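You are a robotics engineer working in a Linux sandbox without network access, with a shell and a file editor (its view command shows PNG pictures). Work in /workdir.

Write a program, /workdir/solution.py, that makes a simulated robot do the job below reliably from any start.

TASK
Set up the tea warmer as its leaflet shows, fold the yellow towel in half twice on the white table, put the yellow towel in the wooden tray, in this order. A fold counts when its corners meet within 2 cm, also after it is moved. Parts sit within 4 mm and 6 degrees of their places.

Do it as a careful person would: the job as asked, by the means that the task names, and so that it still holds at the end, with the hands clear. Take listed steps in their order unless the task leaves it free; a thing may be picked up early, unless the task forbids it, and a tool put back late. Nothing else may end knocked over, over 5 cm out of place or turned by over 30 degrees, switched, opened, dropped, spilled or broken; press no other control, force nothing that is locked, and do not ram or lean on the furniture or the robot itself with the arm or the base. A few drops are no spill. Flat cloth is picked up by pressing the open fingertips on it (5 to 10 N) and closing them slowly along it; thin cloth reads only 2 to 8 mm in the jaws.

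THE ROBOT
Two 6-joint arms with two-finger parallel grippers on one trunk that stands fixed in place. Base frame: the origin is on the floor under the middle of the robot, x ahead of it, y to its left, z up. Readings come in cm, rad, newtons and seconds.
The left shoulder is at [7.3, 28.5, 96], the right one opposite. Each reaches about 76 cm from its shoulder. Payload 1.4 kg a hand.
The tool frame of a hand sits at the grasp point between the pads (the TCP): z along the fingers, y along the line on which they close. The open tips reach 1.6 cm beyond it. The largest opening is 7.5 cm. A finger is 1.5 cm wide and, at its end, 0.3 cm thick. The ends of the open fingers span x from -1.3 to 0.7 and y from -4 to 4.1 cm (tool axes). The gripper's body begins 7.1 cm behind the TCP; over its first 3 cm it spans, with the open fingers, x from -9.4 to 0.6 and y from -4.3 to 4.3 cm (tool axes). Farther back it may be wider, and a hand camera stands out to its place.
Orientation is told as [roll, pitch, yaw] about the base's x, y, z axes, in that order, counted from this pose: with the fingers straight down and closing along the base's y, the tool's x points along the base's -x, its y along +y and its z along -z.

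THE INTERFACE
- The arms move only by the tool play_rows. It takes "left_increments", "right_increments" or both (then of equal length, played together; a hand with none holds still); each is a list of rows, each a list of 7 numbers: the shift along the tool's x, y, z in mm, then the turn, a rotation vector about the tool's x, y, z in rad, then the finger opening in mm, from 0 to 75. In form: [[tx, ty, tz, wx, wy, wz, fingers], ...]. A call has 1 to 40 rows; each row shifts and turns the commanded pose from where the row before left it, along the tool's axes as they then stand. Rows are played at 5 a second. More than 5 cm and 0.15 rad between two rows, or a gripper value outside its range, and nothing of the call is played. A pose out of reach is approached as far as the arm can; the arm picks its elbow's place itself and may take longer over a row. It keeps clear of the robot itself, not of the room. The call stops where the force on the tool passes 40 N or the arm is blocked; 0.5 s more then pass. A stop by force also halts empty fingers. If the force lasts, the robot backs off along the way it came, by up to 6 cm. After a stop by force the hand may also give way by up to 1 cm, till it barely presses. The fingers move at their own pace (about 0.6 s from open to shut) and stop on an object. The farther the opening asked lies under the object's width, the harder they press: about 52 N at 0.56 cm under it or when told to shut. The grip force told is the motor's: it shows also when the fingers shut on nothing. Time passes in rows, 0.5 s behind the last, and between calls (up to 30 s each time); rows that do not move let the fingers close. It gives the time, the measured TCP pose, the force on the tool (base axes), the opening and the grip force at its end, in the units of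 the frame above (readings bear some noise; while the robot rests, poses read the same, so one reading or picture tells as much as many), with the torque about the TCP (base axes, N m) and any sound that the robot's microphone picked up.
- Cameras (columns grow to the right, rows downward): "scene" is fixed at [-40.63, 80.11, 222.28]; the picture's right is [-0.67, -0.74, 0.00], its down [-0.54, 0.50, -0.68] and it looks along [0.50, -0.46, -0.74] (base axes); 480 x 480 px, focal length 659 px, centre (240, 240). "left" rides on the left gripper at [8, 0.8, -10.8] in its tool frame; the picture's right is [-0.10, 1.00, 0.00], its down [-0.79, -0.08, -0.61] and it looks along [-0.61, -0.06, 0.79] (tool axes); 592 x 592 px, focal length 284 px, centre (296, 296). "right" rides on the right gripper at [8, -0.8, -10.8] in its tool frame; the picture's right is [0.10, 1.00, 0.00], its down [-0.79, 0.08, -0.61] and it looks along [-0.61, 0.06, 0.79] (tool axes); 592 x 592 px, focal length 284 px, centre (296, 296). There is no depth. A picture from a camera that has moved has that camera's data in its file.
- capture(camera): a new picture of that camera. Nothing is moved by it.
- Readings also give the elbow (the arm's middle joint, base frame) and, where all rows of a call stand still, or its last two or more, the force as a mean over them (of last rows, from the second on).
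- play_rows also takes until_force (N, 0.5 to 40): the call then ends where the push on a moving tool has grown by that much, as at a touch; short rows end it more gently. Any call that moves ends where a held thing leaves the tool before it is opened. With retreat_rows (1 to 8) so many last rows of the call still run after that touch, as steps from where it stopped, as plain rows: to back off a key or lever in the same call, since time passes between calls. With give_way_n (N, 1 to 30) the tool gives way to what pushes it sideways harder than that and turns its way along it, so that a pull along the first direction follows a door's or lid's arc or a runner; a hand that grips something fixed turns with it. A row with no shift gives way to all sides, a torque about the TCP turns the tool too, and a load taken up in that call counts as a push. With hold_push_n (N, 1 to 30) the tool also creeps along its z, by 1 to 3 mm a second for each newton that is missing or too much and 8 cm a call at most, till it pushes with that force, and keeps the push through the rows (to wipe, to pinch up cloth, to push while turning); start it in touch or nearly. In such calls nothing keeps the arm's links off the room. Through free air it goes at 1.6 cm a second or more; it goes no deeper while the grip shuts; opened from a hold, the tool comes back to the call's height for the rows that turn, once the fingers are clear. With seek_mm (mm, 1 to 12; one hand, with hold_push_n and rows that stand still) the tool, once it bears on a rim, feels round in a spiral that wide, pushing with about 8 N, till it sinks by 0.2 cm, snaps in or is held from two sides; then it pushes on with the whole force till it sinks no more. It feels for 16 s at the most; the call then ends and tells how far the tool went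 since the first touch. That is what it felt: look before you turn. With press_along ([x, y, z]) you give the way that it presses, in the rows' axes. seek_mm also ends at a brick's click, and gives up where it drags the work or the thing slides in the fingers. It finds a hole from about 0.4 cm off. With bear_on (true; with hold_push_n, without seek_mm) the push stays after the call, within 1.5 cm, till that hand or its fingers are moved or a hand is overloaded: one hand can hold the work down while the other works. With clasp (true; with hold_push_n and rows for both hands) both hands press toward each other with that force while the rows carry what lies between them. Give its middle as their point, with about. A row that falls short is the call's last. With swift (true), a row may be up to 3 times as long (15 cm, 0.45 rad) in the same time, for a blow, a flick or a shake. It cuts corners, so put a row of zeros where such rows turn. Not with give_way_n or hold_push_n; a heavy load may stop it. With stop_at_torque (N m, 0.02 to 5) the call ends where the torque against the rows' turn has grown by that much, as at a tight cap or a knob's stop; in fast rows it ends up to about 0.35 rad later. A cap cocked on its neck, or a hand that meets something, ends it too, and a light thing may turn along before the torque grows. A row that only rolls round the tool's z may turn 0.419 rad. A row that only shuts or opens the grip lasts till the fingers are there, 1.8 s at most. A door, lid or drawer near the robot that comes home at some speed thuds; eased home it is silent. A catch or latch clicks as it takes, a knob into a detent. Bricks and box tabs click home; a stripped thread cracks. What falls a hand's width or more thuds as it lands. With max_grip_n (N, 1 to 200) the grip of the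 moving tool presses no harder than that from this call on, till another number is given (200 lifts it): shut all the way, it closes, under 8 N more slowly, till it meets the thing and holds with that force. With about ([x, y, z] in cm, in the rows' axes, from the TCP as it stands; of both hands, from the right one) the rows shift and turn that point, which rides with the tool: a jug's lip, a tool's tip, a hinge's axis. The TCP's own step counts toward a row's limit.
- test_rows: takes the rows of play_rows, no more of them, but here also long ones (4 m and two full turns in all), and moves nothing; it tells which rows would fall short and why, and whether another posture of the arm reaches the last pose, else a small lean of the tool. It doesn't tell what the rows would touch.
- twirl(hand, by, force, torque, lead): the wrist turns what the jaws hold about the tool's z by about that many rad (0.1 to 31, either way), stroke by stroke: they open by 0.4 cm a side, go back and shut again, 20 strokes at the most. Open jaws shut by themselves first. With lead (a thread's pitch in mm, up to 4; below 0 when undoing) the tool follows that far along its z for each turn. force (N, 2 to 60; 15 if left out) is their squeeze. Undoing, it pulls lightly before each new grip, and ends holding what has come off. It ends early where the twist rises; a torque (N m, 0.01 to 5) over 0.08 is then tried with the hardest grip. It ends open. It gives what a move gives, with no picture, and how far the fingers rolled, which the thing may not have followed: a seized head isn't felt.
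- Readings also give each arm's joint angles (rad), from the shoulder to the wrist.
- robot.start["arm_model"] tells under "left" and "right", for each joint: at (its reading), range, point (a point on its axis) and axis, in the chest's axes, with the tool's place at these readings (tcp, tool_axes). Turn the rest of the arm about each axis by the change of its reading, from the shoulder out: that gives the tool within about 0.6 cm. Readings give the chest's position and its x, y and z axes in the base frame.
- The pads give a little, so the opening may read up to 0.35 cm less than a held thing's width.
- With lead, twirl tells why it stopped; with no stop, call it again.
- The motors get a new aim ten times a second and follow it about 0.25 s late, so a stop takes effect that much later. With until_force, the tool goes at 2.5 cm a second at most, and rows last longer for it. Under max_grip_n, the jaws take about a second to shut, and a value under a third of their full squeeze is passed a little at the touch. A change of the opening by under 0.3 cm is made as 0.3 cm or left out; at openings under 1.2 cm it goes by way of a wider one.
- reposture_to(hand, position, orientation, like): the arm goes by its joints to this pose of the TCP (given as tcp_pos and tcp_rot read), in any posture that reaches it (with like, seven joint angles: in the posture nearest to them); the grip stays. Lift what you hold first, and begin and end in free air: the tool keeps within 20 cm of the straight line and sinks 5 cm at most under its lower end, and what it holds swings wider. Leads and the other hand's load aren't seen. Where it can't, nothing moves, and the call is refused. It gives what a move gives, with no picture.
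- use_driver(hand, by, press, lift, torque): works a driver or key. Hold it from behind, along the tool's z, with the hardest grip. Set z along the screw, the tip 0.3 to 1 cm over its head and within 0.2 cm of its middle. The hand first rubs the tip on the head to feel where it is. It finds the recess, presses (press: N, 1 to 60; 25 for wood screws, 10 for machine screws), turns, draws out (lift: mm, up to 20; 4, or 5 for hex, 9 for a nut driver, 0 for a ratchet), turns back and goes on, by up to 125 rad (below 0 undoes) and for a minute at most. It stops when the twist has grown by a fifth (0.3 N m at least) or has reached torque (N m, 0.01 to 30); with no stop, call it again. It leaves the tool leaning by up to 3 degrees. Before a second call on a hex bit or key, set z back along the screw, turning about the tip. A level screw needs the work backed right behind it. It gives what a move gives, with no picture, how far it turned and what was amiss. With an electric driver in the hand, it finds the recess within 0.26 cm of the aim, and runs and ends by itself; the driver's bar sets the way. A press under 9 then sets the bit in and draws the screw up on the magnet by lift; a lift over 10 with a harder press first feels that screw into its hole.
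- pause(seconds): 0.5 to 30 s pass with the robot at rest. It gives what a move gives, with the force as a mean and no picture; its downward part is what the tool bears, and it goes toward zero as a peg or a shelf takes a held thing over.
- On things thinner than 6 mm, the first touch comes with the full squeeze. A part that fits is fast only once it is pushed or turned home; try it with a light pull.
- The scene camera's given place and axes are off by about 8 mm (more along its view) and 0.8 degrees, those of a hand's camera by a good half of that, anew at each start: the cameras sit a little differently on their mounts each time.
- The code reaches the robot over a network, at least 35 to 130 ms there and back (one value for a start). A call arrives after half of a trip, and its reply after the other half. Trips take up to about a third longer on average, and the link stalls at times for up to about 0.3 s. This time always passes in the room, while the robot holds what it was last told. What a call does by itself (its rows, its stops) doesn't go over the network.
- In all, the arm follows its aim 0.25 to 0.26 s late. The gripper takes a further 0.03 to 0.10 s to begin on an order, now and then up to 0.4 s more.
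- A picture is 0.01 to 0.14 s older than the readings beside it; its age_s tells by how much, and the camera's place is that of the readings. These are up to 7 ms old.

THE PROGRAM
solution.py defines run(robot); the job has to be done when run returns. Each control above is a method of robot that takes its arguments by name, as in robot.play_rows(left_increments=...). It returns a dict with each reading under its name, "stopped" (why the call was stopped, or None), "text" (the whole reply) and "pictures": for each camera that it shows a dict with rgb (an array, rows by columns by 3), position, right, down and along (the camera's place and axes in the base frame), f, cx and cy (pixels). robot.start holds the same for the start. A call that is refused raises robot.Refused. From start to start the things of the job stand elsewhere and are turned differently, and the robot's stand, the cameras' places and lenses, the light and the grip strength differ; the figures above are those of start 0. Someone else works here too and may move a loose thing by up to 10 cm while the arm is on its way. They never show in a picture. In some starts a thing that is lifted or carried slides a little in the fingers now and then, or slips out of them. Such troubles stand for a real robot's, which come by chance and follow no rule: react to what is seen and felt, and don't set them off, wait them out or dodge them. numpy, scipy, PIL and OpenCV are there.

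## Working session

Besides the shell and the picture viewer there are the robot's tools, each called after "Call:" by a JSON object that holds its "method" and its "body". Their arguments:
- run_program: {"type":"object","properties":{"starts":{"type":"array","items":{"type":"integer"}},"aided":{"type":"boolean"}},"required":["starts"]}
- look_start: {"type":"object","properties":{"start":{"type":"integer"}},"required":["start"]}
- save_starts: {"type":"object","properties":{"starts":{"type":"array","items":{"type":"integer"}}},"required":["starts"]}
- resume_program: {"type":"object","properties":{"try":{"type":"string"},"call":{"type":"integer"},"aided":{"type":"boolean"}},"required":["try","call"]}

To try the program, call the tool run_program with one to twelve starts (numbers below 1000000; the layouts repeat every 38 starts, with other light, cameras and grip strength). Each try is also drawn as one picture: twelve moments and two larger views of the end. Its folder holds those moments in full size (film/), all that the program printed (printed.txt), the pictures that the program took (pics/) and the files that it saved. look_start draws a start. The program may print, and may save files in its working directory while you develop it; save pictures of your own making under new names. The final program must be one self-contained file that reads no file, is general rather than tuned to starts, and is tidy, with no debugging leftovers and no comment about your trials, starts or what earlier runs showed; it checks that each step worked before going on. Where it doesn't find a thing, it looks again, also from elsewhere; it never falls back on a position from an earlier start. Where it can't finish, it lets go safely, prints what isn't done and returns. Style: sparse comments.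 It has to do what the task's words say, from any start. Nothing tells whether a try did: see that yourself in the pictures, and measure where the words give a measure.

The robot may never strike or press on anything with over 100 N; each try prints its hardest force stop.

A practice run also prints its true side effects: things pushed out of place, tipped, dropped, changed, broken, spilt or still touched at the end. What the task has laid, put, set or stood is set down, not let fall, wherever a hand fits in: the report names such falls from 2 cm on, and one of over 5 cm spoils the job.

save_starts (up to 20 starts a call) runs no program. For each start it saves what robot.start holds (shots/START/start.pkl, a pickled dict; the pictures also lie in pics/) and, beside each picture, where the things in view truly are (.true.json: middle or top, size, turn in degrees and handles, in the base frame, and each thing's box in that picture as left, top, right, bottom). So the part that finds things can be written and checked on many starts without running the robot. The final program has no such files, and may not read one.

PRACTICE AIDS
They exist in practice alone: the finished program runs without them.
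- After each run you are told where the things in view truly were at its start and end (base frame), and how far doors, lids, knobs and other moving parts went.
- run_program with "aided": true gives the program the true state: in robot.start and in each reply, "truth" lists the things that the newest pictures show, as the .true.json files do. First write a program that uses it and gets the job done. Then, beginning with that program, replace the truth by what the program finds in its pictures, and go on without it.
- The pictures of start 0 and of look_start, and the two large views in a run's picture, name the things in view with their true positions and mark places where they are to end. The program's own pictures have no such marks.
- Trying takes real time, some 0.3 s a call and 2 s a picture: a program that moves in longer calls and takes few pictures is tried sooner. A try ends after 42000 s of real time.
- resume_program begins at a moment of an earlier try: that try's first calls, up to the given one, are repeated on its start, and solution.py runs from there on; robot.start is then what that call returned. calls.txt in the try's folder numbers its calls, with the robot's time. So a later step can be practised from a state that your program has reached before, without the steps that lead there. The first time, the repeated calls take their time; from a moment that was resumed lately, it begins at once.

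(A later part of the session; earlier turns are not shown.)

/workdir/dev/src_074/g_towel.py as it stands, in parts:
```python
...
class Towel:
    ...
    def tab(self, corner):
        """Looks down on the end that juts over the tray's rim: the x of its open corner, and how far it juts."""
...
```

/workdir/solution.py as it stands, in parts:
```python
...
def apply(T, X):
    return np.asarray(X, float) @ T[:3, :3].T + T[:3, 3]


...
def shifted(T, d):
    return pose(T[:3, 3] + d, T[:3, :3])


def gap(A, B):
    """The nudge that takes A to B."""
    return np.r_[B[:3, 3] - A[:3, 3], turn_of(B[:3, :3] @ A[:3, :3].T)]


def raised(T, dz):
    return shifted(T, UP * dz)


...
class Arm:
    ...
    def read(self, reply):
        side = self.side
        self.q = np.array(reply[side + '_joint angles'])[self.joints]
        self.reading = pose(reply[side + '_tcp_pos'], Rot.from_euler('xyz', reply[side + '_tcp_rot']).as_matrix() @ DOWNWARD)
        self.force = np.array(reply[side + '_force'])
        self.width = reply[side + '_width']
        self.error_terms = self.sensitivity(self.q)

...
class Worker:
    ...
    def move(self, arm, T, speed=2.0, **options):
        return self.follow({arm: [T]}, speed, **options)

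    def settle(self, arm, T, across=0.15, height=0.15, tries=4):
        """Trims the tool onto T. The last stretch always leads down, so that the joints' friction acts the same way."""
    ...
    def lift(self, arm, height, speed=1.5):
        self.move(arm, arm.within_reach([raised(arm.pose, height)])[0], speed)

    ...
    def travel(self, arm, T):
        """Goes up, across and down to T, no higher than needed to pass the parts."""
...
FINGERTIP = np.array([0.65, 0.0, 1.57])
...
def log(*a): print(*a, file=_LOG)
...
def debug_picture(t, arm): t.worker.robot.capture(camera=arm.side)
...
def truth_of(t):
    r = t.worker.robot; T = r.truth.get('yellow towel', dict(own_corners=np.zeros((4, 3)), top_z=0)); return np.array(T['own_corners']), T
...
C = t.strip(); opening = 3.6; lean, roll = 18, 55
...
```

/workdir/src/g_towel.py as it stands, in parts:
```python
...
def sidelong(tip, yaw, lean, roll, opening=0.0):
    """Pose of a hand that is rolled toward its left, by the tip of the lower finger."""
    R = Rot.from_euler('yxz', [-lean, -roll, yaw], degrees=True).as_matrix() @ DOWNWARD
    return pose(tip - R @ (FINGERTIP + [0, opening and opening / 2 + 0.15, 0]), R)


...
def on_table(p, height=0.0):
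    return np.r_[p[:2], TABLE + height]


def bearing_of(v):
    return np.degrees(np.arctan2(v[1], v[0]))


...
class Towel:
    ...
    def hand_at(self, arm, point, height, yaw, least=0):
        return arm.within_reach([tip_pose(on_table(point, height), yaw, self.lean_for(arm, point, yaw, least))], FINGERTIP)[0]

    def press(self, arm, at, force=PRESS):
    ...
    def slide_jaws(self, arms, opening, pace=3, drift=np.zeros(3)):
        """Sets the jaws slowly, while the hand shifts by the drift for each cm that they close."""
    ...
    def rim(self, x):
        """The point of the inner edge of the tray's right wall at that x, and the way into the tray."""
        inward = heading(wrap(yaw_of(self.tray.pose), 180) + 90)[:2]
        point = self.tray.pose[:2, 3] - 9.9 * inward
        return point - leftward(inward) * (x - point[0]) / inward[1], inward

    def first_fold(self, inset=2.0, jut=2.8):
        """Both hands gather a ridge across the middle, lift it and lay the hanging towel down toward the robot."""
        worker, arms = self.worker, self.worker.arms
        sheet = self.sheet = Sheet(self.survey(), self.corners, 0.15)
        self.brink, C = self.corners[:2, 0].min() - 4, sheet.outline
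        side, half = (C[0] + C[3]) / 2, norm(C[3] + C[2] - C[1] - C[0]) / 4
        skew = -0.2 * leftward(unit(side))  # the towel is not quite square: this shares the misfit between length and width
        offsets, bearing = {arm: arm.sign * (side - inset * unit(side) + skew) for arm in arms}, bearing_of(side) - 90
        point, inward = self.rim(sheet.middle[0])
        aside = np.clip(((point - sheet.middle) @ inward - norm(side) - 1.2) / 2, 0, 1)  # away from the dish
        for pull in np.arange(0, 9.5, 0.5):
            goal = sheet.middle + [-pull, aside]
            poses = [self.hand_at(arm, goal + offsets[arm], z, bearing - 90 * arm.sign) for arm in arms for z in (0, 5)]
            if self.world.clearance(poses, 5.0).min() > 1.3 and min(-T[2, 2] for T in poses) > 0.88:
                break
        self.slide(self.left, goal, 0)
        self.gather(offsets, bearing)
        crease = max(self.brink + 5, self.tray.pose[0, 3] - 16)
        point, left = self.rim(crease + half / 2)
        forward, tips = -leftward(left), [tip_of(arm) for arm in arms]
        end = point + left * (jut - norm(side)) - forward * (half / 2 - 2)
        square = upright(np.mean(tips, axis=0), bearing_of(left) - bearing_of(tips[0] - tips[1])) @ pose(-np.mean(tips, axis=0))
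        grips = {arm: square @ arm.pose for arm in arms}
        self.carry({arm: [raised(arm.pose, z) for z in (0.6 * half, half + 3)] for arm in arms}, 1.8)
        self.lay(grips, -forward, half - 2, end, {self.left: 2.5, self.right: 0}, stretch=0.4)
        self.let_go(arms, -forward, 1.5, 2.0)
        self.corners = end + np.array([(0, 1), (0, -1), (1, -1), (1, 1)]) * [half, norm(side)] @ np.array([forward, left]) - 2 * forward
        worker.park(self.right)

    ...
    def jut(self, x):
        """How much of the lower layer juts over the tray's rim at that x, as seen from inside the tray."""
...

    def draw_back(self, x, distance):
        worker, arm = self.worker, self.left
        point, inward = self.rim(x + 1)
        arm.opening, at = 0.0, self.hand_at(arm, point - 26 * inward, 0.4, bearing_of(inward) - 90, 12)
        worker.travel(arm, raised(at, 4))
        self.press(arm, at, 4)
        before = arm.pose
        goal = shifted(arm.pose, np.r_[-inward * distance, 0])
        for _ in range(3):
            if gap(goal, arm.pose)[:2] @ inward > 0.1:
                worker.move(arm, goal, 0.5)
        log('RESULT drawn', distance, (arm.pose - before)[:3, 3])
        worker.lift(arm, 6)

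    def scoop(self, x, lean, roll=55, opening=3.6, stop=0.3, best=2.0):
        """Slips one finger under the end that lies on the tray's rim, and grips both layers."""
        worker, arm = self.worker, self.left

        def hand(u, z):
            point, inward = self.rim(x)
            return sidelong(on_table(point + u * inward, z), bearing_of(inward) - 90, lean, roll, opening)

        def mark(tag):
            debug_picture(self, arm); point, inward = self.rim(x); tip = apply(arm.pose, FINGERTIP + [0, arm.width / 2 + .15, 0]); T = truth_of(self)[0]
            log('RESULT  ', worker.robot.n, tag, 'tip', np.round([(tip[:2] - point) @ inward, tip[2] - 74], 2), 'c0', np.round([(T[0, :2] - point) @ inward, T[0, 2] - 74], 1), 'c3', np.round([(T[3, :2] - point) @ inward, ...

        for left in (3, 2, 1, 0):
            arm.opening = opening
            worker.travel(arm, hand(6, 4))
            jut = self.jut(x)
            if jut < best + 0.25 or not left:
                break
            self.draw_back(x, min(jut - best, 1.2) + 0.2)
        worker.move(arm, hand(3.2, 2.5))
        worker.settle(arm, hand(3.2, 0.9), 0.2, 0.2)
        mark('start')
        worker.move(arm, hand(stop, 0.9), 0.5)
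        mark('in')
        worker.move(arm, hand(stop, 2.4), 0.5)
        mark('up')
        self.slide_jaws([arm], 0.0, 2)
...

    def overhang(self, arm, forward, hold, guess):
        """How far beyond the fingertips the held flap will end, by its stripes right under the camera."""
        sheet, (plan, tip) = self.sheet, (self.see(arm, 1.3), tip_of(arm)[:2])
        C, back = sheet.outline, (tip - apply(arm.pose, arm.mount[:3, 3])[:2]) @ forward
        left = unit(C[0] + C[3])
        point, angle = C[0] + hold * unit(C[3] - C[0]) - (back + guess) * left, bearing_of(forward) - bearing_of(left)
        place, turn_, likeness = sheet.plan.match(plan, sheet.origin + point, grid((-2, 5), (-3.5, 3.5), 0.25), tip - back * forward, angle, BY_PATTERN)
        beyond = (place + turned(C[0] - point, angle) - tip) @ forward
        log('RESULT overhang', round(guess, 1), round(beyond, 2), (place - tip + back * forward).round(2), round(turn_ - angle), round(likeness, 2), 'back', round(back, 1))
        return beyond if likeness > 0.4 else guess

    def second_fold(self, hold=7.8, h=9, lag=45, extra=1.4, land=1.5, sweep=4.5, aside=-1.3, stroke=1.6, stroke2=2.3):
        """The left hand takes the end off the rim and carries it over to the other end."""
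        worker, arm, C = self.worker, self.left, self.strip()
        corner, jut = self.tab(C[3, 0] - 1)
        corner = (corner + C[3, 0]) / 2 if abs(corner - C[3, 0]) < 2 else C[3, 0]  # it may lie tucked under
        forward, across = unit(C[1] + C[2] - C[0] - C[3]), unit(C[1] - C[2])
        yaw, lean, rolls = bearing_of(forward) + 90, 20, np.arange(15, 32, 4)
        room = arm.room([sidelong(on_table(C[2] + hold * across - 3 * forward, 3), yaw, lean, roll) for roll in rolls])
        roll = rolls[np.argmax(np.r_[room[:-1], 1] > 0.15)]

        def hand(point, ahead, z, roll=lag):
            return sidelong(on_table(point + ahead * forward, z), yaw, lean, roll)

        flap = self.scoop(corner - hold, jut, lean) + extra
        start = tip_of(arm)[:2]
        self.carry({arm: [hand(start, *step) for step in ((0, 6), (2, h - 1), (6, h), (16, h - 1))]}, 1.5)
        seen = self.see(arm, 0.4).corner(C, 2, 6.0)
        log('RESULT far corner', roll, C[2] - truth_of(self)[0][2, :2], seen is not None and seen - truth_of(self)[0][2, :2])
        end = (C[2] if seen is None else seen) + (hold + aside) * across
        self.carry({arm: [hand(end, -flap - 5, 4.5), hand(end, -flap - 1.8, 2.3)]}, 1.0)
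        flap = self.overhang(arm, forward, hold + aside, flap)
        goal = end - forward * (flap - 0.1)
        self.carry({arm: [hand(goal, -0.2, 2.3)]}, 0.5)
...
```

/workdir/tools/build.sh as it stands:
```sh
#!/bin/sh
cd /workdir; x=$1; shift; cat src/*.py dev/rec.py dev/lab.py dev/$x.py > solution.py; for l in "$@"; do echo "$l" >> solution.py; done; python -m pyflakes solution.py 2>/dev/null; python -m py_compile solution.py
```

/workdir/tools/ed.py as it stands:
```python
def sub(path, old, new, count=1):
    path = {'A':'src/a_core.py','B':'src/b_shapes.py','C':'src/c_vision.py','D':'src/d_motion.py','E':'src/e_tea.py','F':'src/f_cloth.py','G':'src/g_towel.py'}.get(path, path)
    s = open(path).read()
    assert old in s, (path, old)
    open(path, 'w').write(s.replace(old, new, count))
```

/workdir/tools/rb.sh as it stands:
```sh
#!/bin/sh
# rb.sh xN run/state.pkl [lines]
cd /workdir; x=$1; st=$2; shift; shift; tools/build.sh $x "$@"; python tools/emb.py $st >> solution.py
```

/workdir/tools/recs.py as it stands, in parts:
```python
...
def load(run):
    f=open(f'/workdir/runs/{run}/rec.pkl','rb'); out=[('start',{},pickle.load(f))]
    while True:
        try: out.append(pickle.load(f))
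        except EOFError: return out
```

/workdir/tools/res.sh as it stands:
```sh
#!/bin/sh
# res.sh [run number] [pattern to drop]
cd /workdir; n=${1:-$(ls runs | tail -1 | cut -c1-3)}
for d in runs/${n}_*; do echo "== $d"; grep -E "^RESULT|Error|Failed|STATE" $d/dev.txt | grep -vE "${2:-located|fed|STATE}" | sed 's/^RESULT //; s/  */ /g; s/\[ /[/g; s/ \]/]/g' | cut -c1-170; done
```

```bash
cd /workdir && python - <<'EOF'
exec(open('tools/ed.py').read())
s=open('src/g_towel.py').read()
a=s.index("    def draw_back("); b=s.index("    def overhang(")
new='''    def draw_back(self, x, distance):
        """Draws the towel that far off the rim, by its other end."""
        worker, arm = self.worker, self.left
        point, inward = self.rim(x + 1)
        arm.opening, at = 0.0, self.hand_at(arm, point - 26 * inward, 0.4, bearing_of(inward) - 90, 12)
        worker.travel(arm, raised(at, 4))
        self.press(arm, at, 4)
        before = arm.pose
        goal = shifted(arm.pose, np.r_[-inward * (distance + 0.3), 0])
        for _ in range(3):
            if gap(goal, arm.pose)[:2] @ inward > 0.1:
                worker.move(arm, goal, 0.5)
        log('RESULT drawn', round(distance, 2), (arm.pose - before)[:3, 3])
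        worker.lift(arm, 6)

    def scoop(self, x, lean, roll=55, opening=3.6, stop=0.1, best=1.85, low=1.3):
        """Slips one finger under the end that lies on the tray's rim, and grips both layers."""
        worker, arm = self.worker, self.left

        def hand(u, z):
            point, inward = self.rim(x)
            return sidelong(on_table(point + u * inward, z), bearing_of(inward) - 90, lean, roll, opening)

        def mark(tag):
            debug_picture(self, arm); point, inward = self.rim(x); tip = apply(arm.pose, FINGERTIP + [0, arm.width / 2 + .15, 0]); T = truth_of(self)[0]
            log('RESULT  ', worker.robot.n, tag, 'tip', np.round([(tip[:2] - point) @ inward, tip[2] - 74], 2), 'c0', np.round([(T[0, :2] - point) @ inward, T[0, 2] - 74], 1), 'c3', np.round([(T[3, :2] - point) @ inward, T[3, 2] - 74], 1), arm.width, worker.robot.truth['wooden tray']['centre'][1])

        for spare in (3, 2, 1, 0):
            arm.opening = opening
            worker.travel(arm, hand(6, 4))
            excess = self.jut(x) - best
            if excess < 0.2 or not spare:
                break
            self.draw_back(x, min(excess, 1.2))  # a longer end droops, and the finger would only push it away
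        worker.move(arm, hand(3.2, 2.8))
        worker.settle(arm, hand(3.2, low), 0.2, 0.2)
        mark('start')
        worker.move(arm, hand(stop, low), 0.5)
        mark('in')
        worker.move(arm, hand(stop, 2.8), 0.5)
        mark('up')
        self.slide_jaws([arm], 0.0, 2)
        mark('shut')

'''
s=s[:a]+new+s[b:]
open('src/g_towel.py','w').write(s)
sub('G',"""        corner, jut = self.tab(C[3, 0] - 1)
        corner = (corner + C[3, 0]) / 2 if abs(corner - C[3, 0]) < 2 else C[3, 0]  # it may lie tucked under
""","")
sub('G',"        flap = self.scoop(corner - hold, jut, lean) + extra\n","        self.scoop(C[3, 0] - hold - 0.2, lean, **k)\n")
sub('G',"lag=45, extra=1.4,","lag=45, flap=3.3,")
sub('G',"stroke2=2.3):","stroke2=2.3, **k):")
sub('G',"inset=2.0, jut=2.8","inset=2.0, jut=2.6")
EOF
tools/rb.sh x13 runs/074_start3/state1.pkl "V=(None,{},None)"; cp solution.py /tmp/s3.py; tools/rb.sh x13 runs/074_start34/state1.pkl "V=(None,{},None)"; cp solution.py /tmp/s34.py; cp /tmp/s3.py solution.py
```

```text
(no output)
```

Call:
{"method": "resume_program", "body": {"try": "074_start3", "call": 88, "aided": true}}

```text
start 3: the program ran to its end; ended at 211 s after 41 calls; force stops 0; side effects: none; picture: runs/080_start3/film.png
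truly, at the start (base frame, cm): green tea warmer middle [54.0, -14.5, 76.5], turned -45.0 degrees; tealight middle [42.5, -18.0, 74.8], turned -90.0 degrees; cross grate middle [37.4, -28.3, 74.6], turned -44.0 degrees; green teapot middle [51.9, -40.8, 78.4], turned -180.0 degrees; ginger piece middle [34.5, -17.2, 74.8], turned -96.0 degrees; steel infuser middle [58.7, -29.3, 77.0], turned -81.0 degrees; blooming tea ball middle [37.7, -10.7, 76.0], turned -82.0 degrees; green teapot lid middle [36.0, -44.1, 75.9], turned -56.0 degrees; yellow towel middle [51.5, 12.9, 74.1], its own corners [[35.4, 31.2, 74.2], [36.6, -5.0, 74.3], [66.7, -4.9, 74.1], [65.5, 31.4, 74.1]], 100% lying open; white table top [56.5, 2.0, 74.0], turned -90.0 degrees; towel tray top [53.4, 43.7, 74.5], turned -1.0 degrees; little dish middle [37.7, -10.7, 74.6], turned -82.0 degrees
truly, at the end (base frame, cm): green tea warmer middle [54.0, -14.5, 76.5], turned -45.0 degrees; tealight middle [42.5, -18.0, 74.8], turned -90.0 degrees; cross grate middle [37.4, -28.3, 74.6], turned -44.0 degrees; green teapot middle [51.9, -40.8, 78.4], turned -180.0 degrees; ginger piece middle [34.5, -17.2, 74.8], turned -96.0 degrees; steel infuser middle [58.7, -29.3, 77.0], turned -81.0 degrees; blooming tea ball middle [37.7, -10.7, 76.0], turned -82.0 degrees; green teapot lid middle [36.0, -44.1, 75.9], turned -56.0 degrees; yellow towel middle [44.0, 8.2, 74.6], its own corners [[51.9, 0.5, 74.7], [52.1, 0.8, 74.1], [52.2, 0.2, 74.2], [51.7, 0.8, 74.5]], 27% lying open; white table top [56.5, 2.0, 74.0], turned -90.0 degrees; little dish middle [37.7, -10.7, 74.6], turned -82.0 degrees; lower tree half middle [45.5, -66.1, 78.7], turned -90.0 degrees; gingerbread roof middle [31.5, -70.5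, 75.2], turned 0.0 degrees; gingerbread fence middle [40.5, -70.5, 76.9], turned -90.0 degrees; gingerbread wall middle [50.5, -70.5, 78.4], turned -90.0 degrees; teapot leaflet middle [73.9, -28.0, 85.4], turned -90.0 degrees
```

```bash
cd /workdir && cp /tmp/s34.py solution.py
```

```text
(no output)
```

Call:
{"method": "resume_program", "body": {"try": "074_start34", "call": 87, "aided": true}}

```text
start 34: the program ran to its end; ended at 244 s after 63 calls; force stops 0; side effects: none; picture: runs/081_start34/film.png
truly, at the start (base frame, cm): green tea warmer middle [59.0, -14.5, 76.5], turned -45.0 degrees; tealight middle [46.7, -18.7, 74.8], turned -90.0 degrees; cross grate middle [43.4, -26.0, 74.6], turned -40.0 degrees; green teapot middle [58.9, -37.0, 78.4], turned 180.0 degrees; ginger piece middle [47.7, -27.3, 74.8], turned -78.0 degrees; steel infuser middle [58.0, -25.5, 77.0], turned -90.0 degrees; blooming tea ball middle [45.4, -9.0, 76.0], turned -86.0 degrees; green teapot lid middle [42.7, -44.3, 75.9], turned 121.0 degrees; yellow towel middle [56.5, 12.9, 74.1], its own corners [[40.4, 31.2, 74.2], [41.6, -5.0, 74.3], [71.7, -4.9, 74.1], [70.5, 31.4, 74.1]], 100% lying open; white table top [61.5, 2.0, 74.0], turned -90.0 degrees; towel tray top [54.1, 43.7, 74.5], turned 1.0 degrees; gingerbread roof middle [36.5, -70.5, 75.2], turned 0.0 degrees; little dish middle [45.4, -9.0, 74.6], turned -86.0 degrees; lower tree half middle [50.5, -66.1, 78.7], turned -90.0 degrees; gingerbread fence middle [45.5, -70.5, 76.9], turned -90.0 degrees; pointed tree half middle [50.5, -74.9, 79.0], turned -90.0 degrees
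truly, at the end (base frame, cm): green tea warmer middle [59.0, -14.5, 76.5], turned -45.0 degrees; tealight middle [46.7, -18.7, 74.8], turned -90.0 degrees; cross grate middle [43.4, -26.0, 74.6], turned -40.0 degrees; green teapot middle [58.9, -37.0, 78.4], turned 180.0 degrees; ginger piece middle [47.7, -27.3, 74.8], turned -78.0 degrees; steel infuser middle [58.0, -25.5, 77.0], turned -90.0 degrees; blooming tea ball middle [45.4, -9.0, 76.0], turned -86.0 degrees; green teapot lid middle [42.7, -44.3, 75.9], turned 121.0 degrees; yellow towel middle [47.8, 10.7, 74.9], its own corners [[54.4, 1.4, 74.6], [54.5, 0.9, 74.1], [54.6, -0.6, 74.1], [52.1, 16.7, 74.4]], 28% lying open; white table top [61.5, 2.0, 74.0], turned -90.0 degrees; little dish middle [45.4, -9.0, 74.6], turned -86.0 degrees; gingerbread roof middle [36.5, -70.5, 75.2], turned 0.0 degrees; lower tree half middle [50.5, -66.1, 78.7], turned -90.0 degrees; gingerbread fence middle [45.5, -70.5, 76.9], turned -90.0 degrees; teapot leaflet middle [78.9, -28.0, 85.4], turned -90.0 degrees
```

```bash
cd /workdir && tools/res.sh 080; tools/res.sh 081
```

```text
== runs/080_start3
jut 92 [2.15 2.52 2.85 2.95 3.15] true [6.91 7.11] [1.78 1.28] [0.8 2.9] cam 12.5 9.6
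drawn 1.0 [0.18 -1.37 0.01]
jut 101 [1.72 1.8 1.9 1.95 2.] true [6.81 7.11] [1.55 0.16] [2.3 3.5] cam 12.0 10.2
 105 start tip [3.09 1.24] c0 [1.6 2.3] c3 [0.2 3.5] 3.6 43.7
 107 in tip [0.11 0.87] c0 [1.6 2.3] c3 [0.2 3.5] 3.6 43.7
 109 up tip [0.01 2.85] c0 [1.4 3.5] c3 [-0. 3.8] 3.6 43.7
 111 shut tip [-1.06 4.51] c0 [1. 4.2] c3 [-0.3 4.4] 0.19 43.7
far corner 15 [0.14 0.07] [-0.43 0.5]
overhang 3.3 3.25 [-1.15 0.25] -6 0.49 back 6.6
landed [0.2 -0.2 1.6] [6.1 -3.1 6.6 -3.1 6.6 -3.7 6.2 -3.1]
released # 124 0-3 [-0.1 0. 0.2] 1-2 [0. 0.6] flap [-0.45 0.3] max 0.9 top 3.7
stroked # 126 0-3 [-0.1 0. 0.2] 1-2 [0. 0.6] flap [-0.45 0.3] max 0.9 top 3.7
fold2 # 129 0-3 [0.2 -0.3 0.2] 1-2 [-0.1 0.6] flap [-0.35 0.15] max 0.8 top 2.9
== runs/081_start34
jut 91 [1.95 2.2 2.3 2.35 2.4] true [6.82 6.72] [1.52 -0.38] [1.6 4.] cam 13.4 10.0
drawn 0.45 [0.21 -0.67 0.07]
jut 102 [1.98 2.1 2.15 2.22 2.3] true [6.72 6.72] [1.58 -0.32] [1.8 3.9] cam 13.0 10.2
drawn 0.32 [0.18 -0.64 0.07]
jut 111 [1.95 2.05 2.15 2.22 2.3] true [6.62 6.62] [1.6 -0.2] [1.8 3.8] cam 13.1 10.4
drawn 0.3 [0.08 -0.5 -0.02]
jut 122 [1.88 1.95 2.05 2.1 2.2] true [6.62 6.62] [1.53 -0.27] [1.9 3.7] cam 13.0 9.9
 126 start tip [3.22 1.3] c0 [1.5 1.9] c3 [-0.3 3.7] 3.61 43.7
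 128 in tip [0.12 0.85] c0 [1.5 1.9] c3 [-0.3 3.7] 3.61 43.7
 130 up tip [0. 2.7] c0 [1.2 3.6] c3 [-0.7 3.8] 3.61 43.7
 132 shut tip [-1.02 4.32] c0 [-0.9 4.8] c3 [-1.5 3.5] 0.09 43.7
far corner 15 [-0.21 0.18] [-0.45 0.88]
overhang 3.3 2.56 [-0.2 0.9] -6 0.53 back 7.4
landed [0.1 -0.1 1.7] [6.5 -1.6 6.6 -2.1 6.7 -3.6 4.2 13.7]
released # 145 0-3 [2.3 -15.3 0.2] 1-2 [-0.1 1.5] flap [-1.3 8.9] max 17.5 top 3.9
stroked # 147 0-3 [2.3 -15.3 0.2] 1-2 [-0.1 1.5] flap [-1.3 8.9] max 17.5 top 3.9
fold2 # 150 0-3 [2.3 -15.3 0.2] 1-2 [-0.1 1.5] flap [-1.3 8.9] max 17.5 top 3.9
```

```bash
cd /workdir && for r in 074_start34 074_start3 074_start14 073_start15 073_start21 074_start16; do echo == $r; sed -n '1,/RESULT fold1/p' runs/$r/dev.txt | grep -E "hang|miss |fed|held" | grep -v travel | tail -10 | cut -c1-160; done
```

```text
== 074_start34
RESULT fed left 0.0 [0.45 0.59]
RESULT miss right [-0.09 -0.31] [0. 0.]
RESULT fed right 0.0 [0.5  0.44]
RESULT fed left 0.0 [1.1 1.3]
RESULT fed right 0.0 [1.25 1.39]
RESULT held [0.2, 0.15]
   hang 75 [49.2 14.2 18.9] [0.2, 0.15]  [ -1.5  18.8   5.   -1.5 -17.2   5.   -0.5 -18.9   5.6   0.2  17.1   5.2]
   hang 78 [62.5 19.3 20.4] [0.2, 0.15]  [ -0.6  18.3   5.9  -2.5 -17.8   7.2   0.3 -19.1   7.2   0.8  17.    6.3]
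   hang 81 [44.5 19.3  3.6] [0.2, 0.15]  [ 11.2  16.4   0.9   9.4 -17.5   0.1   9.7 -19.    0.1  11.   15.4   3.6]
   hang 85 [41.9 19.2  8.2] [2.0, 1.96]  [ 13.4  16.8   1.6  12.  -17.5   0.1  12.1 -18.9   0.1  13.3  14.9   4. ]
== 074_start3
RESULT fed left 0.0 [0.45 0.5 ]
RESULT miss right [-0.09  0.04] [0. 0.]
RESULT fed right 0.0 [0.6  0.45]
RESULT fed left 0.0 [1.2  1.35]
RESULT fed right 0.0 [1.35 1.  ]
RESULT held [0.19, 0.17]
   hang 76 [44.6 14.1 19.4] [0.19, 0.17]  [ -0.7  18.6   4.9  -0.6 -17.4   4.7   0.1 -18.1   4.5   0.5  17.7   5.2]
   hang 79 [58.  19.2 20.8] [0.19, 0.17]  [ -0.6  18.2   5.8  -3.  -17.4   7.7   0.5 -18.5   7.    0.6  17.3   6.1]
   hang 82 [39.8 19.5  3.7] [0.19, 0.17]  [ 11.9  16.7   0.9  11.1 -17.5   0.1  11.2 -18.    0.2  12.1  16.1   2.9]
   hang 86 [37.2 19.3  8.3] [1.99, 1.97]  [ 14.2  17.    0.8  13.6 -17.3   0.1  13.7 -17.9   0.2  14.4  16.5   2.9]
== 074_start14
RESULT fed left 0.0 [0.5  0.55]
RESULT miss right [-0.17 -0.15] [0. 0.]
RESULT fed right 0.0 [0.55 0.45]
RESULT fed left 0.0 [1.25 1.2 ]
RESULT fed right 0.0 [1.3  0.75]
RESULT held [0.2, 0.19]
   hang 75 [49.5 -6.2 19.4] [0.2, 0.19]  [ -1.4  18.3   4.8  -0.9 -17.8   5.2   0.3 -18.7   5.6  -0.9  17.2   5. ]
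   hang 78 [62.6 -1.2 20.4] [0.2, 0.19]  [ -1.2  18.9   6.9  -1.3 -17.1   4.6  -0.9 -17.7   5.    1.7  17.6   7.7]
   hang 81 [44.4 -1.1  4. ] [0.2, 0.19]  [ 10.3  17.1   0.6  10.8 -16.9   0.1  10.4 -17.8   0.3  10.7  16.6   2.8]
   hang 85 [41.7 -1.1  8.7] [2.01, 1.97]  [ 12.4  17.3   1.3  13.6 -17.1   0.1  13.1 -18.    0.3  13.   16.4   3.4]
== 073_start15
RESULT fed left 0.0 [0.6 0.4]
RESULT miss right [0.09 0.13] [0. 0.]
RESULT fed right 0.0 [0.4 0.5]
RESULT fed left 0.0 [1.2 1.1]
RESULT fed right 0.0 [1.4  1.54]
RESULT held [0.19, 0.24]
   hang 71 [39.5  8.3 19. ] [0.19, 0.24]  [ -2.1  18.3   4.9  -2.4 -17.5   5.9  -0.3 -19.5   6.8  -0.2  16.4   4.6]
   hang 74 [51.9 13.3 20. ] [0.19, 0.24]  [ -0.3  18.4   6.1  -3.  -17.3   7.1  -0.8 -19.2   7.4   1.   16.8   6.1]
   hang 77 [33.9 14.1  3.4] [0.19, 0.23]  [ 12.2  16.4   1.8   8.9 -17.8   0.1   8.  -19.4   0.1  12.3  13.8   3.2]
   hang 81 [31.3 13.9  8.1] [1.99, 2.03]  [ 14.3  16.8   2.   11.6 -17.7   0.1  10.5 -19.2   0.1  14.6  14.1   3.3]
== 073_start21
RESULT fed left 0.0 [0.51 0.59]
RESULT miss right [0.05 0.04] [0. 0.]
RESULT fed right 0.0 [0.6  0.39]
RESULT fed left 0.0 [1.29 1.35]
RESULT fed right 0.0 [1.3  1.24]
RESULT held [0.18, 0.22]
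   hang 72 [33.1 -7.  18.9] [0.18, 0.22]  [ -1.2  18.3   4.8  -2.5 -17.5   5.7  -0.2 -19.1   6.2  -0.2  17.    5. ]
   hang 75 [47.  -2.2 19.9] [0.18, 0.22]  [ -1.3  18.3   6.1  -2.  -17.7   6.8  -0.2 -18.9   7.2  -0.   16.9   6.5]
   hang 78 [28.7 -2.3  3.3] [0.22, 0.22]  [ 11.3  16.8   1.6   9.1 -17.5   0.1   9.5 -18.2   0.2  10.9  15.2   3.8]
   hang 82 [26.  -2.3  8.1] [2.0, 2.04]  [ 13.1  17.1   2.2  11.7 -17.9   0.1  12.1 -18.7   0.2  12.9  15.1   3.9]
== 074_start16
RESULT fed left 0.0 [0.6  0.65]
RESULT miss right [-0.05 -0.22] [0. 0.]
RESULT fed right 0.0 [0.55 0.34]
RESULT fed left 0.0 [1.3 1.3]
RESULT fed right 0.0 [1.26 0.99]
RESULT held [0.18, 0.23]
   hang 73 [44.9 -6.6 18.9] [0.18, 0.21]  [  1.5  18.1   3.6  -0.1 -18.    4.7   0.6 -18.9   6.8   1.3  16.8   6.7]
   hang 76 [57.3 -0.6 20. ] [0.18, 0.21]  [ -1.8  18.1   4.4  -1.5 -17.9   6.4  -0.  -19.    8.6  -0.   16.4   7.7]
   hang 79 [39.2 -0.6  3.3] [0.18, 0.21]  [ 12.4  16.8   1.6  12.2 -17.5   0.1   9.8 -18.4   0.2   9.1  15.4   3.8]
   hang 83 [36.4 -0.4  7.9] [1.98, 2.0]  [ 15.   16.7   1.7  15.  -17.8   0.1  12.7 -18.7   0.2  11.7  15.    4.1]
```

```bash
cd /workdir && cat > tools/shear.py <<'EOF'
import sys,pickle,glob,numpy as np
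np.set_printoptions(precision=1,suppress=True,linewidth=200)
for run in sys.argv[1:]:
    run=glob.glob(f'/workdir/runs/{run}')[0]; f=open(run+'/rec.pkl','rb'); pickle.load(f); last=None; out=[]
    n=min(int(l.split()[0][1:]) for l in open(run+'/dev.txt') if l.startswith('  #'))-1; w=None
    stop=[int(l.split()[1]) for l in open(run+'/dev.txt') if l.startswith('   hang')][0]
    while n<=stop:
        try: name,k,r=pickle.load(f)
        except EOFError: break
        n+=1
        if name=='play_rows': w=r['left_width'],r['right_width']; rot=np.degrees([r['left_tcp_rot'],r['right_tcp_rot']]); pos=np.array([r['left_tcp_pos'],r['right_tcp_pos']])
        for t in r.get('truth') or []:
            if t['name']=='yellow towel' and n>stop-14:
                C=np.array(t['own_corners'])
                if last is None or abs(C-last).max()>.01: out.append(f"  #{n} w{w} y03 {C[0,1]-C[3,1]:.1f} y12 {C[1,1]-C[2,1]:.1f} x30 {C[3,0]-C[0,0]:.1f} x21 {C[2,0]-C[1,0]:.1f} x10 {C[1,0]-C[0,0]:.1f} rot {rot.round(0).ravel()} pos {pos.ravel()}")
                last=C
    print(run[-12:]); print('\n'.join(out))
EOF
python tools/shear.py 074_start34 073_start15 073_start21 073_start19 074_start3 074_start15 073_start8
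```

```text
/074_start34
  #62 w(2.33, 2.24) y03 0.3 y12 0.3 x30 27.5 x21 26.8 x10 1.1 rot [  1.   3. -88.   0.  -7.  91.] pos [49.3 29.3 75.9 49.5 -1.  75.9]
  #64 w(2.33, 2.22) y03 0.2 y12 0.3 x30 27.5 x21 26.8 x10 1.1 rot [  1.   3. -88.   0.  -7.  91.] pos [49.3 29.3 75.9 49.5 -1.  76. ]
  #66 w(2.33, 2.22) y03 0.2 y12 0.3 x30 27.5 x21 26.9 x10 1.1 rot [  1.   3. -88.   0.  -7.  91.] pos [49.3 29.3 76.  49.6 -1.1 76. ]
  #67 w(2.31, 2.22) y03 0.2 y12 0.2 x30 27.5 x21 26.9 x10 1.1 rot [  1.   3. -88.   0.  -7.  91.] pos [49.3 29.3 76.  49.5 -1.  76.1]
  #68 w(2.31, 2.22) y03 0.1 y12 0.1 x30 27.5 x21 27.2 x10 1.2 rot [  1.   2. -88.   0.  -7.  91.] pos [49.2 29.3 76.  49.6 -1.1 76.1]
  #69 w(2.31, 2.22) y03 0.1 y12 0.1 x30 27.4 x21 27.3 x10 1.0 rot [  1.   2. -88.   1.  -7.  91.] pos [49.  29.4 76.2 49.5 -1.1 76.1]
  #70 w(2.31, 2.22) y03 0.1 y12 0.1 x30 27.4 x21 27.5 x10 0.9 rot [  0.   2. -88.   1.  -7.  91.] pos [48.9 29.4 76.4 49.5 -1.1 76.3]
  #72 w(0.2, 0.15) y03 0.8 y12 0.8 x30 26.4 x21 27.2 x10 -0.1 rot [  0.   2. -88.   1.  -7.  91.] pos [48.9 29.3 77.  49.4 -1.1 76.8]
  #73 w(0.2, 0.15) y03 1.7 y12 1.6 x30 1.9 x21 1.5 x10 0.8 rot [  1.   2. -88. -10. -14.  93.] pos [48.7 29.4 95.  48.9 -1.7 94. ]
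  #74 w(0.2, 0.15) y03 1.7 y12 1.6 x30 1.8 x21 1.4 x10 0.5 rot [  1.   2. -88. -10. -14.  93.] pos [48.7 29.4 95.  48.9 -1.7 94. ]
  #75 w(0.2, 0.15) y03 1.7 y12 1.7 x30 1.7 x21 1.0 x10 0.0 rot [  1.   2. -88. -10. -14.  93.] pos [48.7 29.4 95.  48.9 -1.7 94. ]
  #76 w(0.2, 0.15) y03 1.4 y12 1.3 x30 1.8 x21 3.2 x10 -2.2 rot [ 19.   2. -88. -39. -25. 102.] pos [61.6 34.5 96.  61.4  3.  95.4]
/073_start15
  #58 w(3.89, 3.94) y03 0.2 y12 0.2 x30 29.1 x21 28.9 x10 0.9 rot [  3.  -0. -89.   3.   3.  86.] pos [39.9 23.3 75.7 40.2 -8.6 75.9]
  #59 w(2.4, 2.23) y03 0.4 y12 0.3 x30 27.6 x21 27.0 x10 0.9 rot [  3.   0. -89.   3.   3.  86.] pos [40.2 23.3 75.7 40.2 -8.6 75.9]
  #62 w(2.39, 2.42) y03 0.4 y12 0.3 x30 27.6 x21 27.1 x10 0.8 rot [  3.  -0. -89.   2.   3.  86.] pos [40.1 23.4 75.8 40.2 -8.6 76. ]
  #63 w(2.4, 2.18) y03 0.3 y12 0.4 x30 27.6 x21 26.9 x10 1.0 rot [  3.  -0. -89.   3.   2.  86.] pos [39.9 23.4 75.8 40.2 -8.6 76. ]
  #64 w(2.4, 2.17) y03 0.2 y12 0.2 x30 27.5 x21 26.9 x10 1.0 rot [  2.  -1. -89.   3.   3.  86.] pos [39.6 23.3 75.9 40.  -8.6 76. ]
  #65 w(2.4, 2.42) y03 0.3 y12 0.4 x30 27.5 x21 27.2 x10 0.7 rot [  2.  -1. -89.   3.   3.  86.] pos [39.4 23.4 76.2 39.9 -8.7 76.1]
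  #66 w(2.4, 2.47) y03 0.4 y12 0.6 x30 27.6 x21 27.3 x10 0.5 rot [  2.  -1. -89.   4.   3.  86.] pos [39.3 23.4 76.5 39.8 -8.8 76.2]
  #67 w(2.4, 2.17) y03 0.5 y12 0.7 x30 27.6 x21 27.3 x10 0.5 rot [  2.  -1. -89.   4.   3.  86.] pos [39.3 23.4 76.5 39.8 -8.8 76.6]
  #68 w(0.19, 0.24) y03 1.4 y12 1.2 x30 26.7 x21 24.0 x10 1.2 rot [  2.  -1. -89.   4.   3.  86.] pos [39.3 23.3 76.6 39.9 -8.7 76.8]
  #69 w(0.19, 0.24) y03 1.9 y12 2.0 x30 1.8 x21 2.7 x10 -0.3 rot [  1.  -1. -89.   1.  -0.  86.] pos [39.1 23.5 94.6 39.4 -9.1 94.5]
  #70 w(0.19, 0.24) y03 1.9 y12 2.0 x30 1.8 x21 2.6 x10 -0.3 rot [  1.  -1. -89.   1.  -0.  86.] pos [39.1 23.5 94.6 39.4 -9.1 94.5]
  #71 w(0.19, 0.24) y03 1.9 y12 2.0 x30 1.9 x21 2.1 x10 -0.3 rot [  1.  -1. -89.   1.  -0.  86.] pos [39.1 23.5 94.6 39.4 -9.1 94.5]
  #72 w(0.19, 0.24) y03 1.6 y12 1.9 x30 2.0 x21 1.7 x10 -2.5 rot [  7.  -0. -92. -15. -11.  85.] pos [52.2 28.9 96.  50.5 -4.3 94.9]
/073_start21
  #59 w(3.85, 4.81) y03 -0.2 y12 -0.3 x30 28.6 x21 30.0 x10 0.6 rot [ -0.  -3. -87.   6.   2.  96.] pos [ 32.4   7.3  75.6  34.2 -23.   75.6]
  #60 w(3.85, 3.81) y03 -0.1 y12 -0.1 x30 28.8 x21 29.0 x10 1.1 rot [ -0.  -3. -87.   6.   3.  96.] pos [ 32.4   7.3  75.6  34.  -23.1  75.6]
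  #62 w(2.33, 2.41) y03 -0.1 y12 0.0 x30 27.4 x21 27.4 x10 1.1 rot [ -0.  -3. -87.   6.   3.  96.] pos [ 32.4   7.3  75.6  34.  -23.1  75.6]
  #65 w(2.29, 2.41) y03 0.0 y12 0.0 x30 27.4 x21 27.6 x10 1.0 rot [ -0.  -3. -87.   6.   3.  96.] pos [ 32.4   7.3  75.8  34.  -23.1  75.9]
  #66 w(2.29, 2.41) y03 0.0 y12 0.0 x30 27.4 x21 27.5 x10 1.0 rot [ -0.  -3. -87.   6.   3.  96.] pos [ 32.4   7.3  75.8  33.9 -23.2  76.3]
  #69 w(0.18, 0.22) y03 1.0 y12 0.8 x30 26.7 x21 24.5 x10 1.2 rot [ -1.  -3. -87.   6.   2.  96.] pos [ 32.1   7.4  76.3  33.9 -23.   76.4]
  #70 w(0.18, 0.22) y03 1.5 y12 1.3 x30 1.2 x21 1.9 x10 -1.4 rot [ -1.  -3. -87.   6.   2.  96.] pos [ 32.1   7.5  94.4  33.7 -23.2  94.3]
  #71 w(0.18, 0.22) y03 1.3 y12 1.5 x30 1.3 x21 2.8 x10 -1.5 rot [ -1.  -3. -87.   6.   2.  96.] pos [ 32.1   7.5  94.4  33.7 -23.2  94.3]
  #72 w(0.18, 0.22) y03 1.3 y12 1.6 x30 1.0 x21 2.3 x10 -1.3 rot [ -1.  -3. -87.   6.   2.  96.] pos [ 32.1   7.5  94.4  33.7 -23.2  94.3]
  #73 w(0.18, 0.22) y03 1.5 y12 1.3 x30 0.6 x21 2.1 x10 -1.2 rot [  5.  -5. -89.   1.   1.  94.] pos [ 46.6  12.8  95.6  47.  -18.7  95.4]
/073_start19
  #57 w(3.78, 3.88) y03 0.1 y12 0.0 x30 29.0 x21 28.8 x10 1.1 rot [ -1.   0. -91.  -1.   3.  91.] pos [ 39.5  18.7  75.5  39.9 -11.8  75.9]
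  #59 w(2.36, 2.37) y03 0.1 y12 0.1 x30 27.6 x21 27.3 x10 1.0 rot [ -1.   0. -91.  -1.   3.  91.] pos [ 39.6  18.7  75.5  39.8 -11.8  75.9]
  #64 w(2.34, 2.35) y03 0.1 y12 0.1 x30 27.5 x21 27.3 x10 1.0 rot [ -1.   0. -91.  -1.   2.  91.] pos [ 39.5  18.7  75.7  39.7 -11.9  76. ]
  #65 w(2.34, 2.34) y03 0.1 y12 0.0 x30 27.7 x21 27.5 x10 1.0 rot [ -2.   0. -91.  -1.   3.  91.] pos [ 39.2  18.9  76.   39.6 -12.   76.1]
  #67 w(0.2, 0.22) y03 0.5 y12 0.4 x30 26.4 x21 25.3 x10 1.2 rot [ -2.  -0. -91.  -1.   3.  91.] pos [ 39.1  18.9  76.5  39.6 -12.   76.7]
  #68 w(0.2, 0.22) y03 1.2 y12 1.0 x30 0.9 x21 1.0 x10 -0.3 rot [ -2.  -0. -91.  -1.   2.  91.] pos [ 38.9  19.   94.4  39.8 -12.4  94.6]
  #69 w(0.2, 0.22) y03 1.2 y12 1.0 x30 0.8 x21 1.1 x10 -0.3 rot [ -2.  -0. -91.  -1.   2.  91.] pos [ 38.9  19.   94.4  39.8 -12.4  94.6]
  #70 w(0.2, 0.22) y03 1.1 y12 1.0 x30 0.7 x21 1.3 x10 -0.2 rot [ -2.  -0. -91.  -1.   2.  91.] pos [ 38.9  19.   94.4  39.8 -12.4  94.6]
  #71 w(0.19, 0.21) y03 0.9 y12 1.3 x30 1.3 x21 2.7 x10 0.2 rot [  7.  -2. -90. -17.  -5.  93.] pos [52.  24.6 95.6 53.1 -6.9 95.5]
s/074_start3
  #63 w(2.24, 2.38) y03 0.1 y12 0.0 x30 27.4 x21 27.6 x10 0.8 rot [  2.   2. -87.  -1.   2.  94.] pos [45.1 29.6 75.7 45.6 -0.8 76. ]
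  #64 w(2.21, 2.38) y03 0.1 y12 0.0 x30 27.4 x21 27.6 x10 1.0 rot [  1.   1. -87.  -1.   2.  94.] pos [45.  29.6 75.9 45.6 -0.8 76.1]
  #65 w(2.19, 2.38) y03 -0.1 y12 0.0 x30 27.3 x21 27.6 x10 1.1 rot [  1.   1. -88.  -1.   2.  94.] pos [44.8 29.7 75.9 45.6 -0.8 76.1]
  #66 w(2.48, 2.38) y03 -0.2 y12 -0.2 x30 27.3 x21 27.7 x10 1.3 rot [  1.   1. -87.  -1.   2.  94.] pos [44.5 29.6 75.9 45.6 -0.8 76.1]
  #67 w(2.48, 2.38) y03 -0.3 y12 -0.2 x30 27.3 x21 27.7 x10 1.3 rot [  0.   1. -88.  -1.   2.  94.] pos [44.4 29.6 76.2 45.6 -0.8 76.1]
  #68 w(2.48, 2.38) y03 -0.3 y12 -0.2 x30 27.3 x21 27.8 x10 1.2 rot [  0.   1. -87.  -1.   2.  94.] pos [44.3 29.6 76.5 45.5 -0.9 76.2]
  #70 w(2.48, 2.38) y03 -0.2 y12 -0.2 x30 27.3 x21 27.8 x10 1.2 rot [  0.   1. -88.   0.   3.  94.] pos [44.3 29.6 76.5 45.3 -1.1 76.4]
  #73 w(0.19, 0.17) y03 0.3 y12 0.0 x30 26.4 x21 26.3 x10 0.7 rot [  0.   1. -87.   0.   3.  95.] pos [44.3 29.6 76.7 45.2 -1.1 77.2]
  #74 w(0.19, 0.17) y03 0.9 y12 0.6 x30 1.1 x21 0.5 x10 -0.3 rot [ -0.   1. -87. -11.  -5.  94.] pos [44.3 29.6 94.7 44.9 -1.7 94.9]
  #75 w(0.19, 0.17) y03 0.9 y12 0.7 x30 1.2 x21 0.6 x10 -0.2 rot [ -0.   1. -87. -11.  -5.  94.] pos [44.3 29.6 94.7 44.9 -1.7 94.9]
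  #76 w(0.19, 0.17) y03 0.9 y12 0.7 x30 1.2 x21 0.7 x10 0.1 rot [ -0.   1. -87. -11.  -5.  94.] pos [44.3 29.6 94.7 44.9 -1.7 94.9]
  #77 w(0.19, 0.17) y03 0.9 y12 1.2 x30 0.6 x21 3.0 x10 -2.2 rot [ 14.   1. -88. -33. -15.  97.] pos [57.6 34.7 95.8 57.4  3.1 96.5]
/074_start15
  #57 w(3.86, 3.92) y03 0.3 y12 0.3 x30 29.1 x21 28.9 x10 0.8 rot [  3.  -1. -89.   2.   3.  84.] pos [40.1 23.2 75.7 40.1 -8.7 75.9]
  #58 w(2.36, 2.4) y03 -0.1 y12 -0.1 x30 27.3 x21 27.7 x10 0.9 rot [  3.  -0. -89.   2.   3.  85.] pos [40.2 23.3 75.7 40.1 -8.7 75.9]
  #62 w(2.37, 2.39) y03 -0.2 y12 -0.1 x30 27.3 x21 27.7 x10 0.9 rot [  3.  -1. -89.   2.   3.  85.] pos [40.1 23.3 75.8 40.1 -8.7 76. ]
  #63 w(2.37, 2.39) y03 -0.4 y12 -0.3 x30 27.4 x21 28.0 x10 1.0 rot [  2.  -1. -89.   2.   3.  85.] pos [39.8 23.4 75.9 40.1 -8.8 76. ]
  #64 w(2.37, 2.39) y03 -0.2 y12 -0.1 x30 27.5 x21 28.0 x10 0.9 rot [  2.  -1. -89.   3.   3.  85.] pos [39.6 23.3 76.2 39.8 -9.  76.1]
  #65 w(2.37, 2.39) y03 -0.2 y12 -0.1 x30 27.5 x21 27.9 x10 0.9 rot [  2.  -1. -89.   3.   4.  85.] pos [39.5 23.4 76.4 39.7 -9.1 76.3]
  #67 w(0.19, 0.19) y03 0.5 y12 0.5 x30 26.3 x21 26.6 x10 0.2 rot [  2.  -1. -89.   3.   3.  84.] pos [39.5 23.4 76.5 39.7 -8.9 76.9]
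  #68 w(0.19, 0.19) y03 1.3 y12 1.0 x30 1.7 x21 0.7 x10 0.1 rot [  2.  -1. -89.   0.   1.  84.] pos [39.2 23.4 94.7 39.2 -9.3 94.7]
  #69 w(0.19, 0.19) y03 1.2 y12 1.0 x30 2.1 x21 0.5 x10 0.9 rot [  2.  -1. -89.   0.   1.  84.] pos [39.2 23.4 94.7 39.2 -9.3 94.7]
  #70 w(0.19, 0.19) y03 1.1 y12 1.1 x30 1.8 x21 0.6 x10 0.9 rot [  2.  -1. -89.   0.   1.  84.] pos [39.2 23.4 94.7 39.2 -9.3 94.7]
  #71 w(0.19, 0.19) y03 1.0 y12 1.9 x30 1.3 x21 3.5 x10 -2.4 rot [  7.  -1. -91. -15. -12.  83.] pos [52.4 29.  95.8 50.4 -4.2 95.4]
s/073_start8
  #59 w(2.43, 2.21) y03 0.5 y12 0.5 x30 27.4 x21 28.0 x10 0.2 rot [  1.   1. -86.  -0.   2.  93.] pos [ 49.4  14.1  75.7  50.  -16.2  75.8]
  #61 w(2.43, 2.18) y03 0.4 y12 0.5 x30 27.4 x21 27.9 x10 0.3 rot [  0.   1. -86.  -1.   2.  93.] pos [ 49.4  14.1  75.8  50.1 -16.2  75.9]
  #62 w(2.43, 2.5) y03 0.5 y12 0.5 x30 27.4 x21 27.9 x10 0.3 rot [  0.   1. -86.  -1.   2.  93.] pos [ 49.4  14.1  75.8  50.1 -16.1  75.9]
  #63 w(2.43, 2.18) y03 0.4 y12 0.5 x30 27.4 x21 27.9 x10 0.3 rot [  0.   1. -86.  -0.   2.  93.] pos [ 49.3  14.   75.8  50.  -16.3  75.9]
  #64 w(2.43, 2.43) y03 0.5 y12 0.5 x30 27.4 x21 28.0 x10 0.2 rot [  0.   1. -86.   1.   2.  93.] pos [ 49.3  14.1  75.8  49.7 -16.4  75.9]
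  #65 w(2.43, 2.18) y03 0.6 y12 0.6 x30 27.5 x21 27.9 x10 0.1 rot [  0.   1. -86.   1.   2.  94.] pos [ 49.3  14.1  75.8  49.6 -16.2  75.9]
  #66 w(2.43, 2.46) y03 0.5 y12 0.6 x30 27.4 x21 27.9 x10 0.2 rot [ -0.   1. -86.   1.   2.  93.] pos [ 49.1  14.2  75.9  49.5 -16.3  76.1]
  #69 w(0.19, 0.19) y03 0.7 y12 0.7 x30 26.5 x21 26.6 x10 0.3 rot [ -1.   1. -86.   1.   2.  93.] pos [ 48.8  14.2  76.6  49.5 -16.3  76.6]
  #70 w(0.19, 0.19) y03 1.1 y12 1.1 x30 1.0 x21 1.4 x10 -0.8 rot [  2.  -2. -86.  -3.   1.  93.] pos [ 48.6  14.5  94.2  49.  -16.5  94.4]
  #71 w(0.19, 0.19) y03 1.0 y12 1.1 x30 1.1 x21 1.4 x10 -0.5 rot [  2.  -2. -86.  -3.   1.  93.] pos [ 48.6  14.5  94.2  49.  -16.5  94.4]
  #72 w(0.19, 0.19) y03 1.0 y12 1.1 x30 1.4 x21 0.8 x10 0.0 rot [  2.  -2. -86.  -3.   1.  93.] pos [ 48.6  14.5  94.2  49.  -16.5  94.4]
  #73 w(0.19, 0.19) y03 0.9 y12 0.9 x30 2.9 x21 2.5 x10 1.5 rot [ 25.  -8. -86. -31.  -4.  96.] pos [ 61.4  19.5  95.8  63.3 -12.   95.8]
```

```bash
cd /workdir && python - <<'EOF'
exec(open('tools/ed.py').read())
sub('G',"inset=2.0, jut=2.6","inset=2.0, jut=2.6, askew=12")
sub('G',"bearing_of(side) - 90\n","bearing_of(side) - 90 - askew\n")
EOF
tools/build.sh x13
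```

```text
(no output)
```

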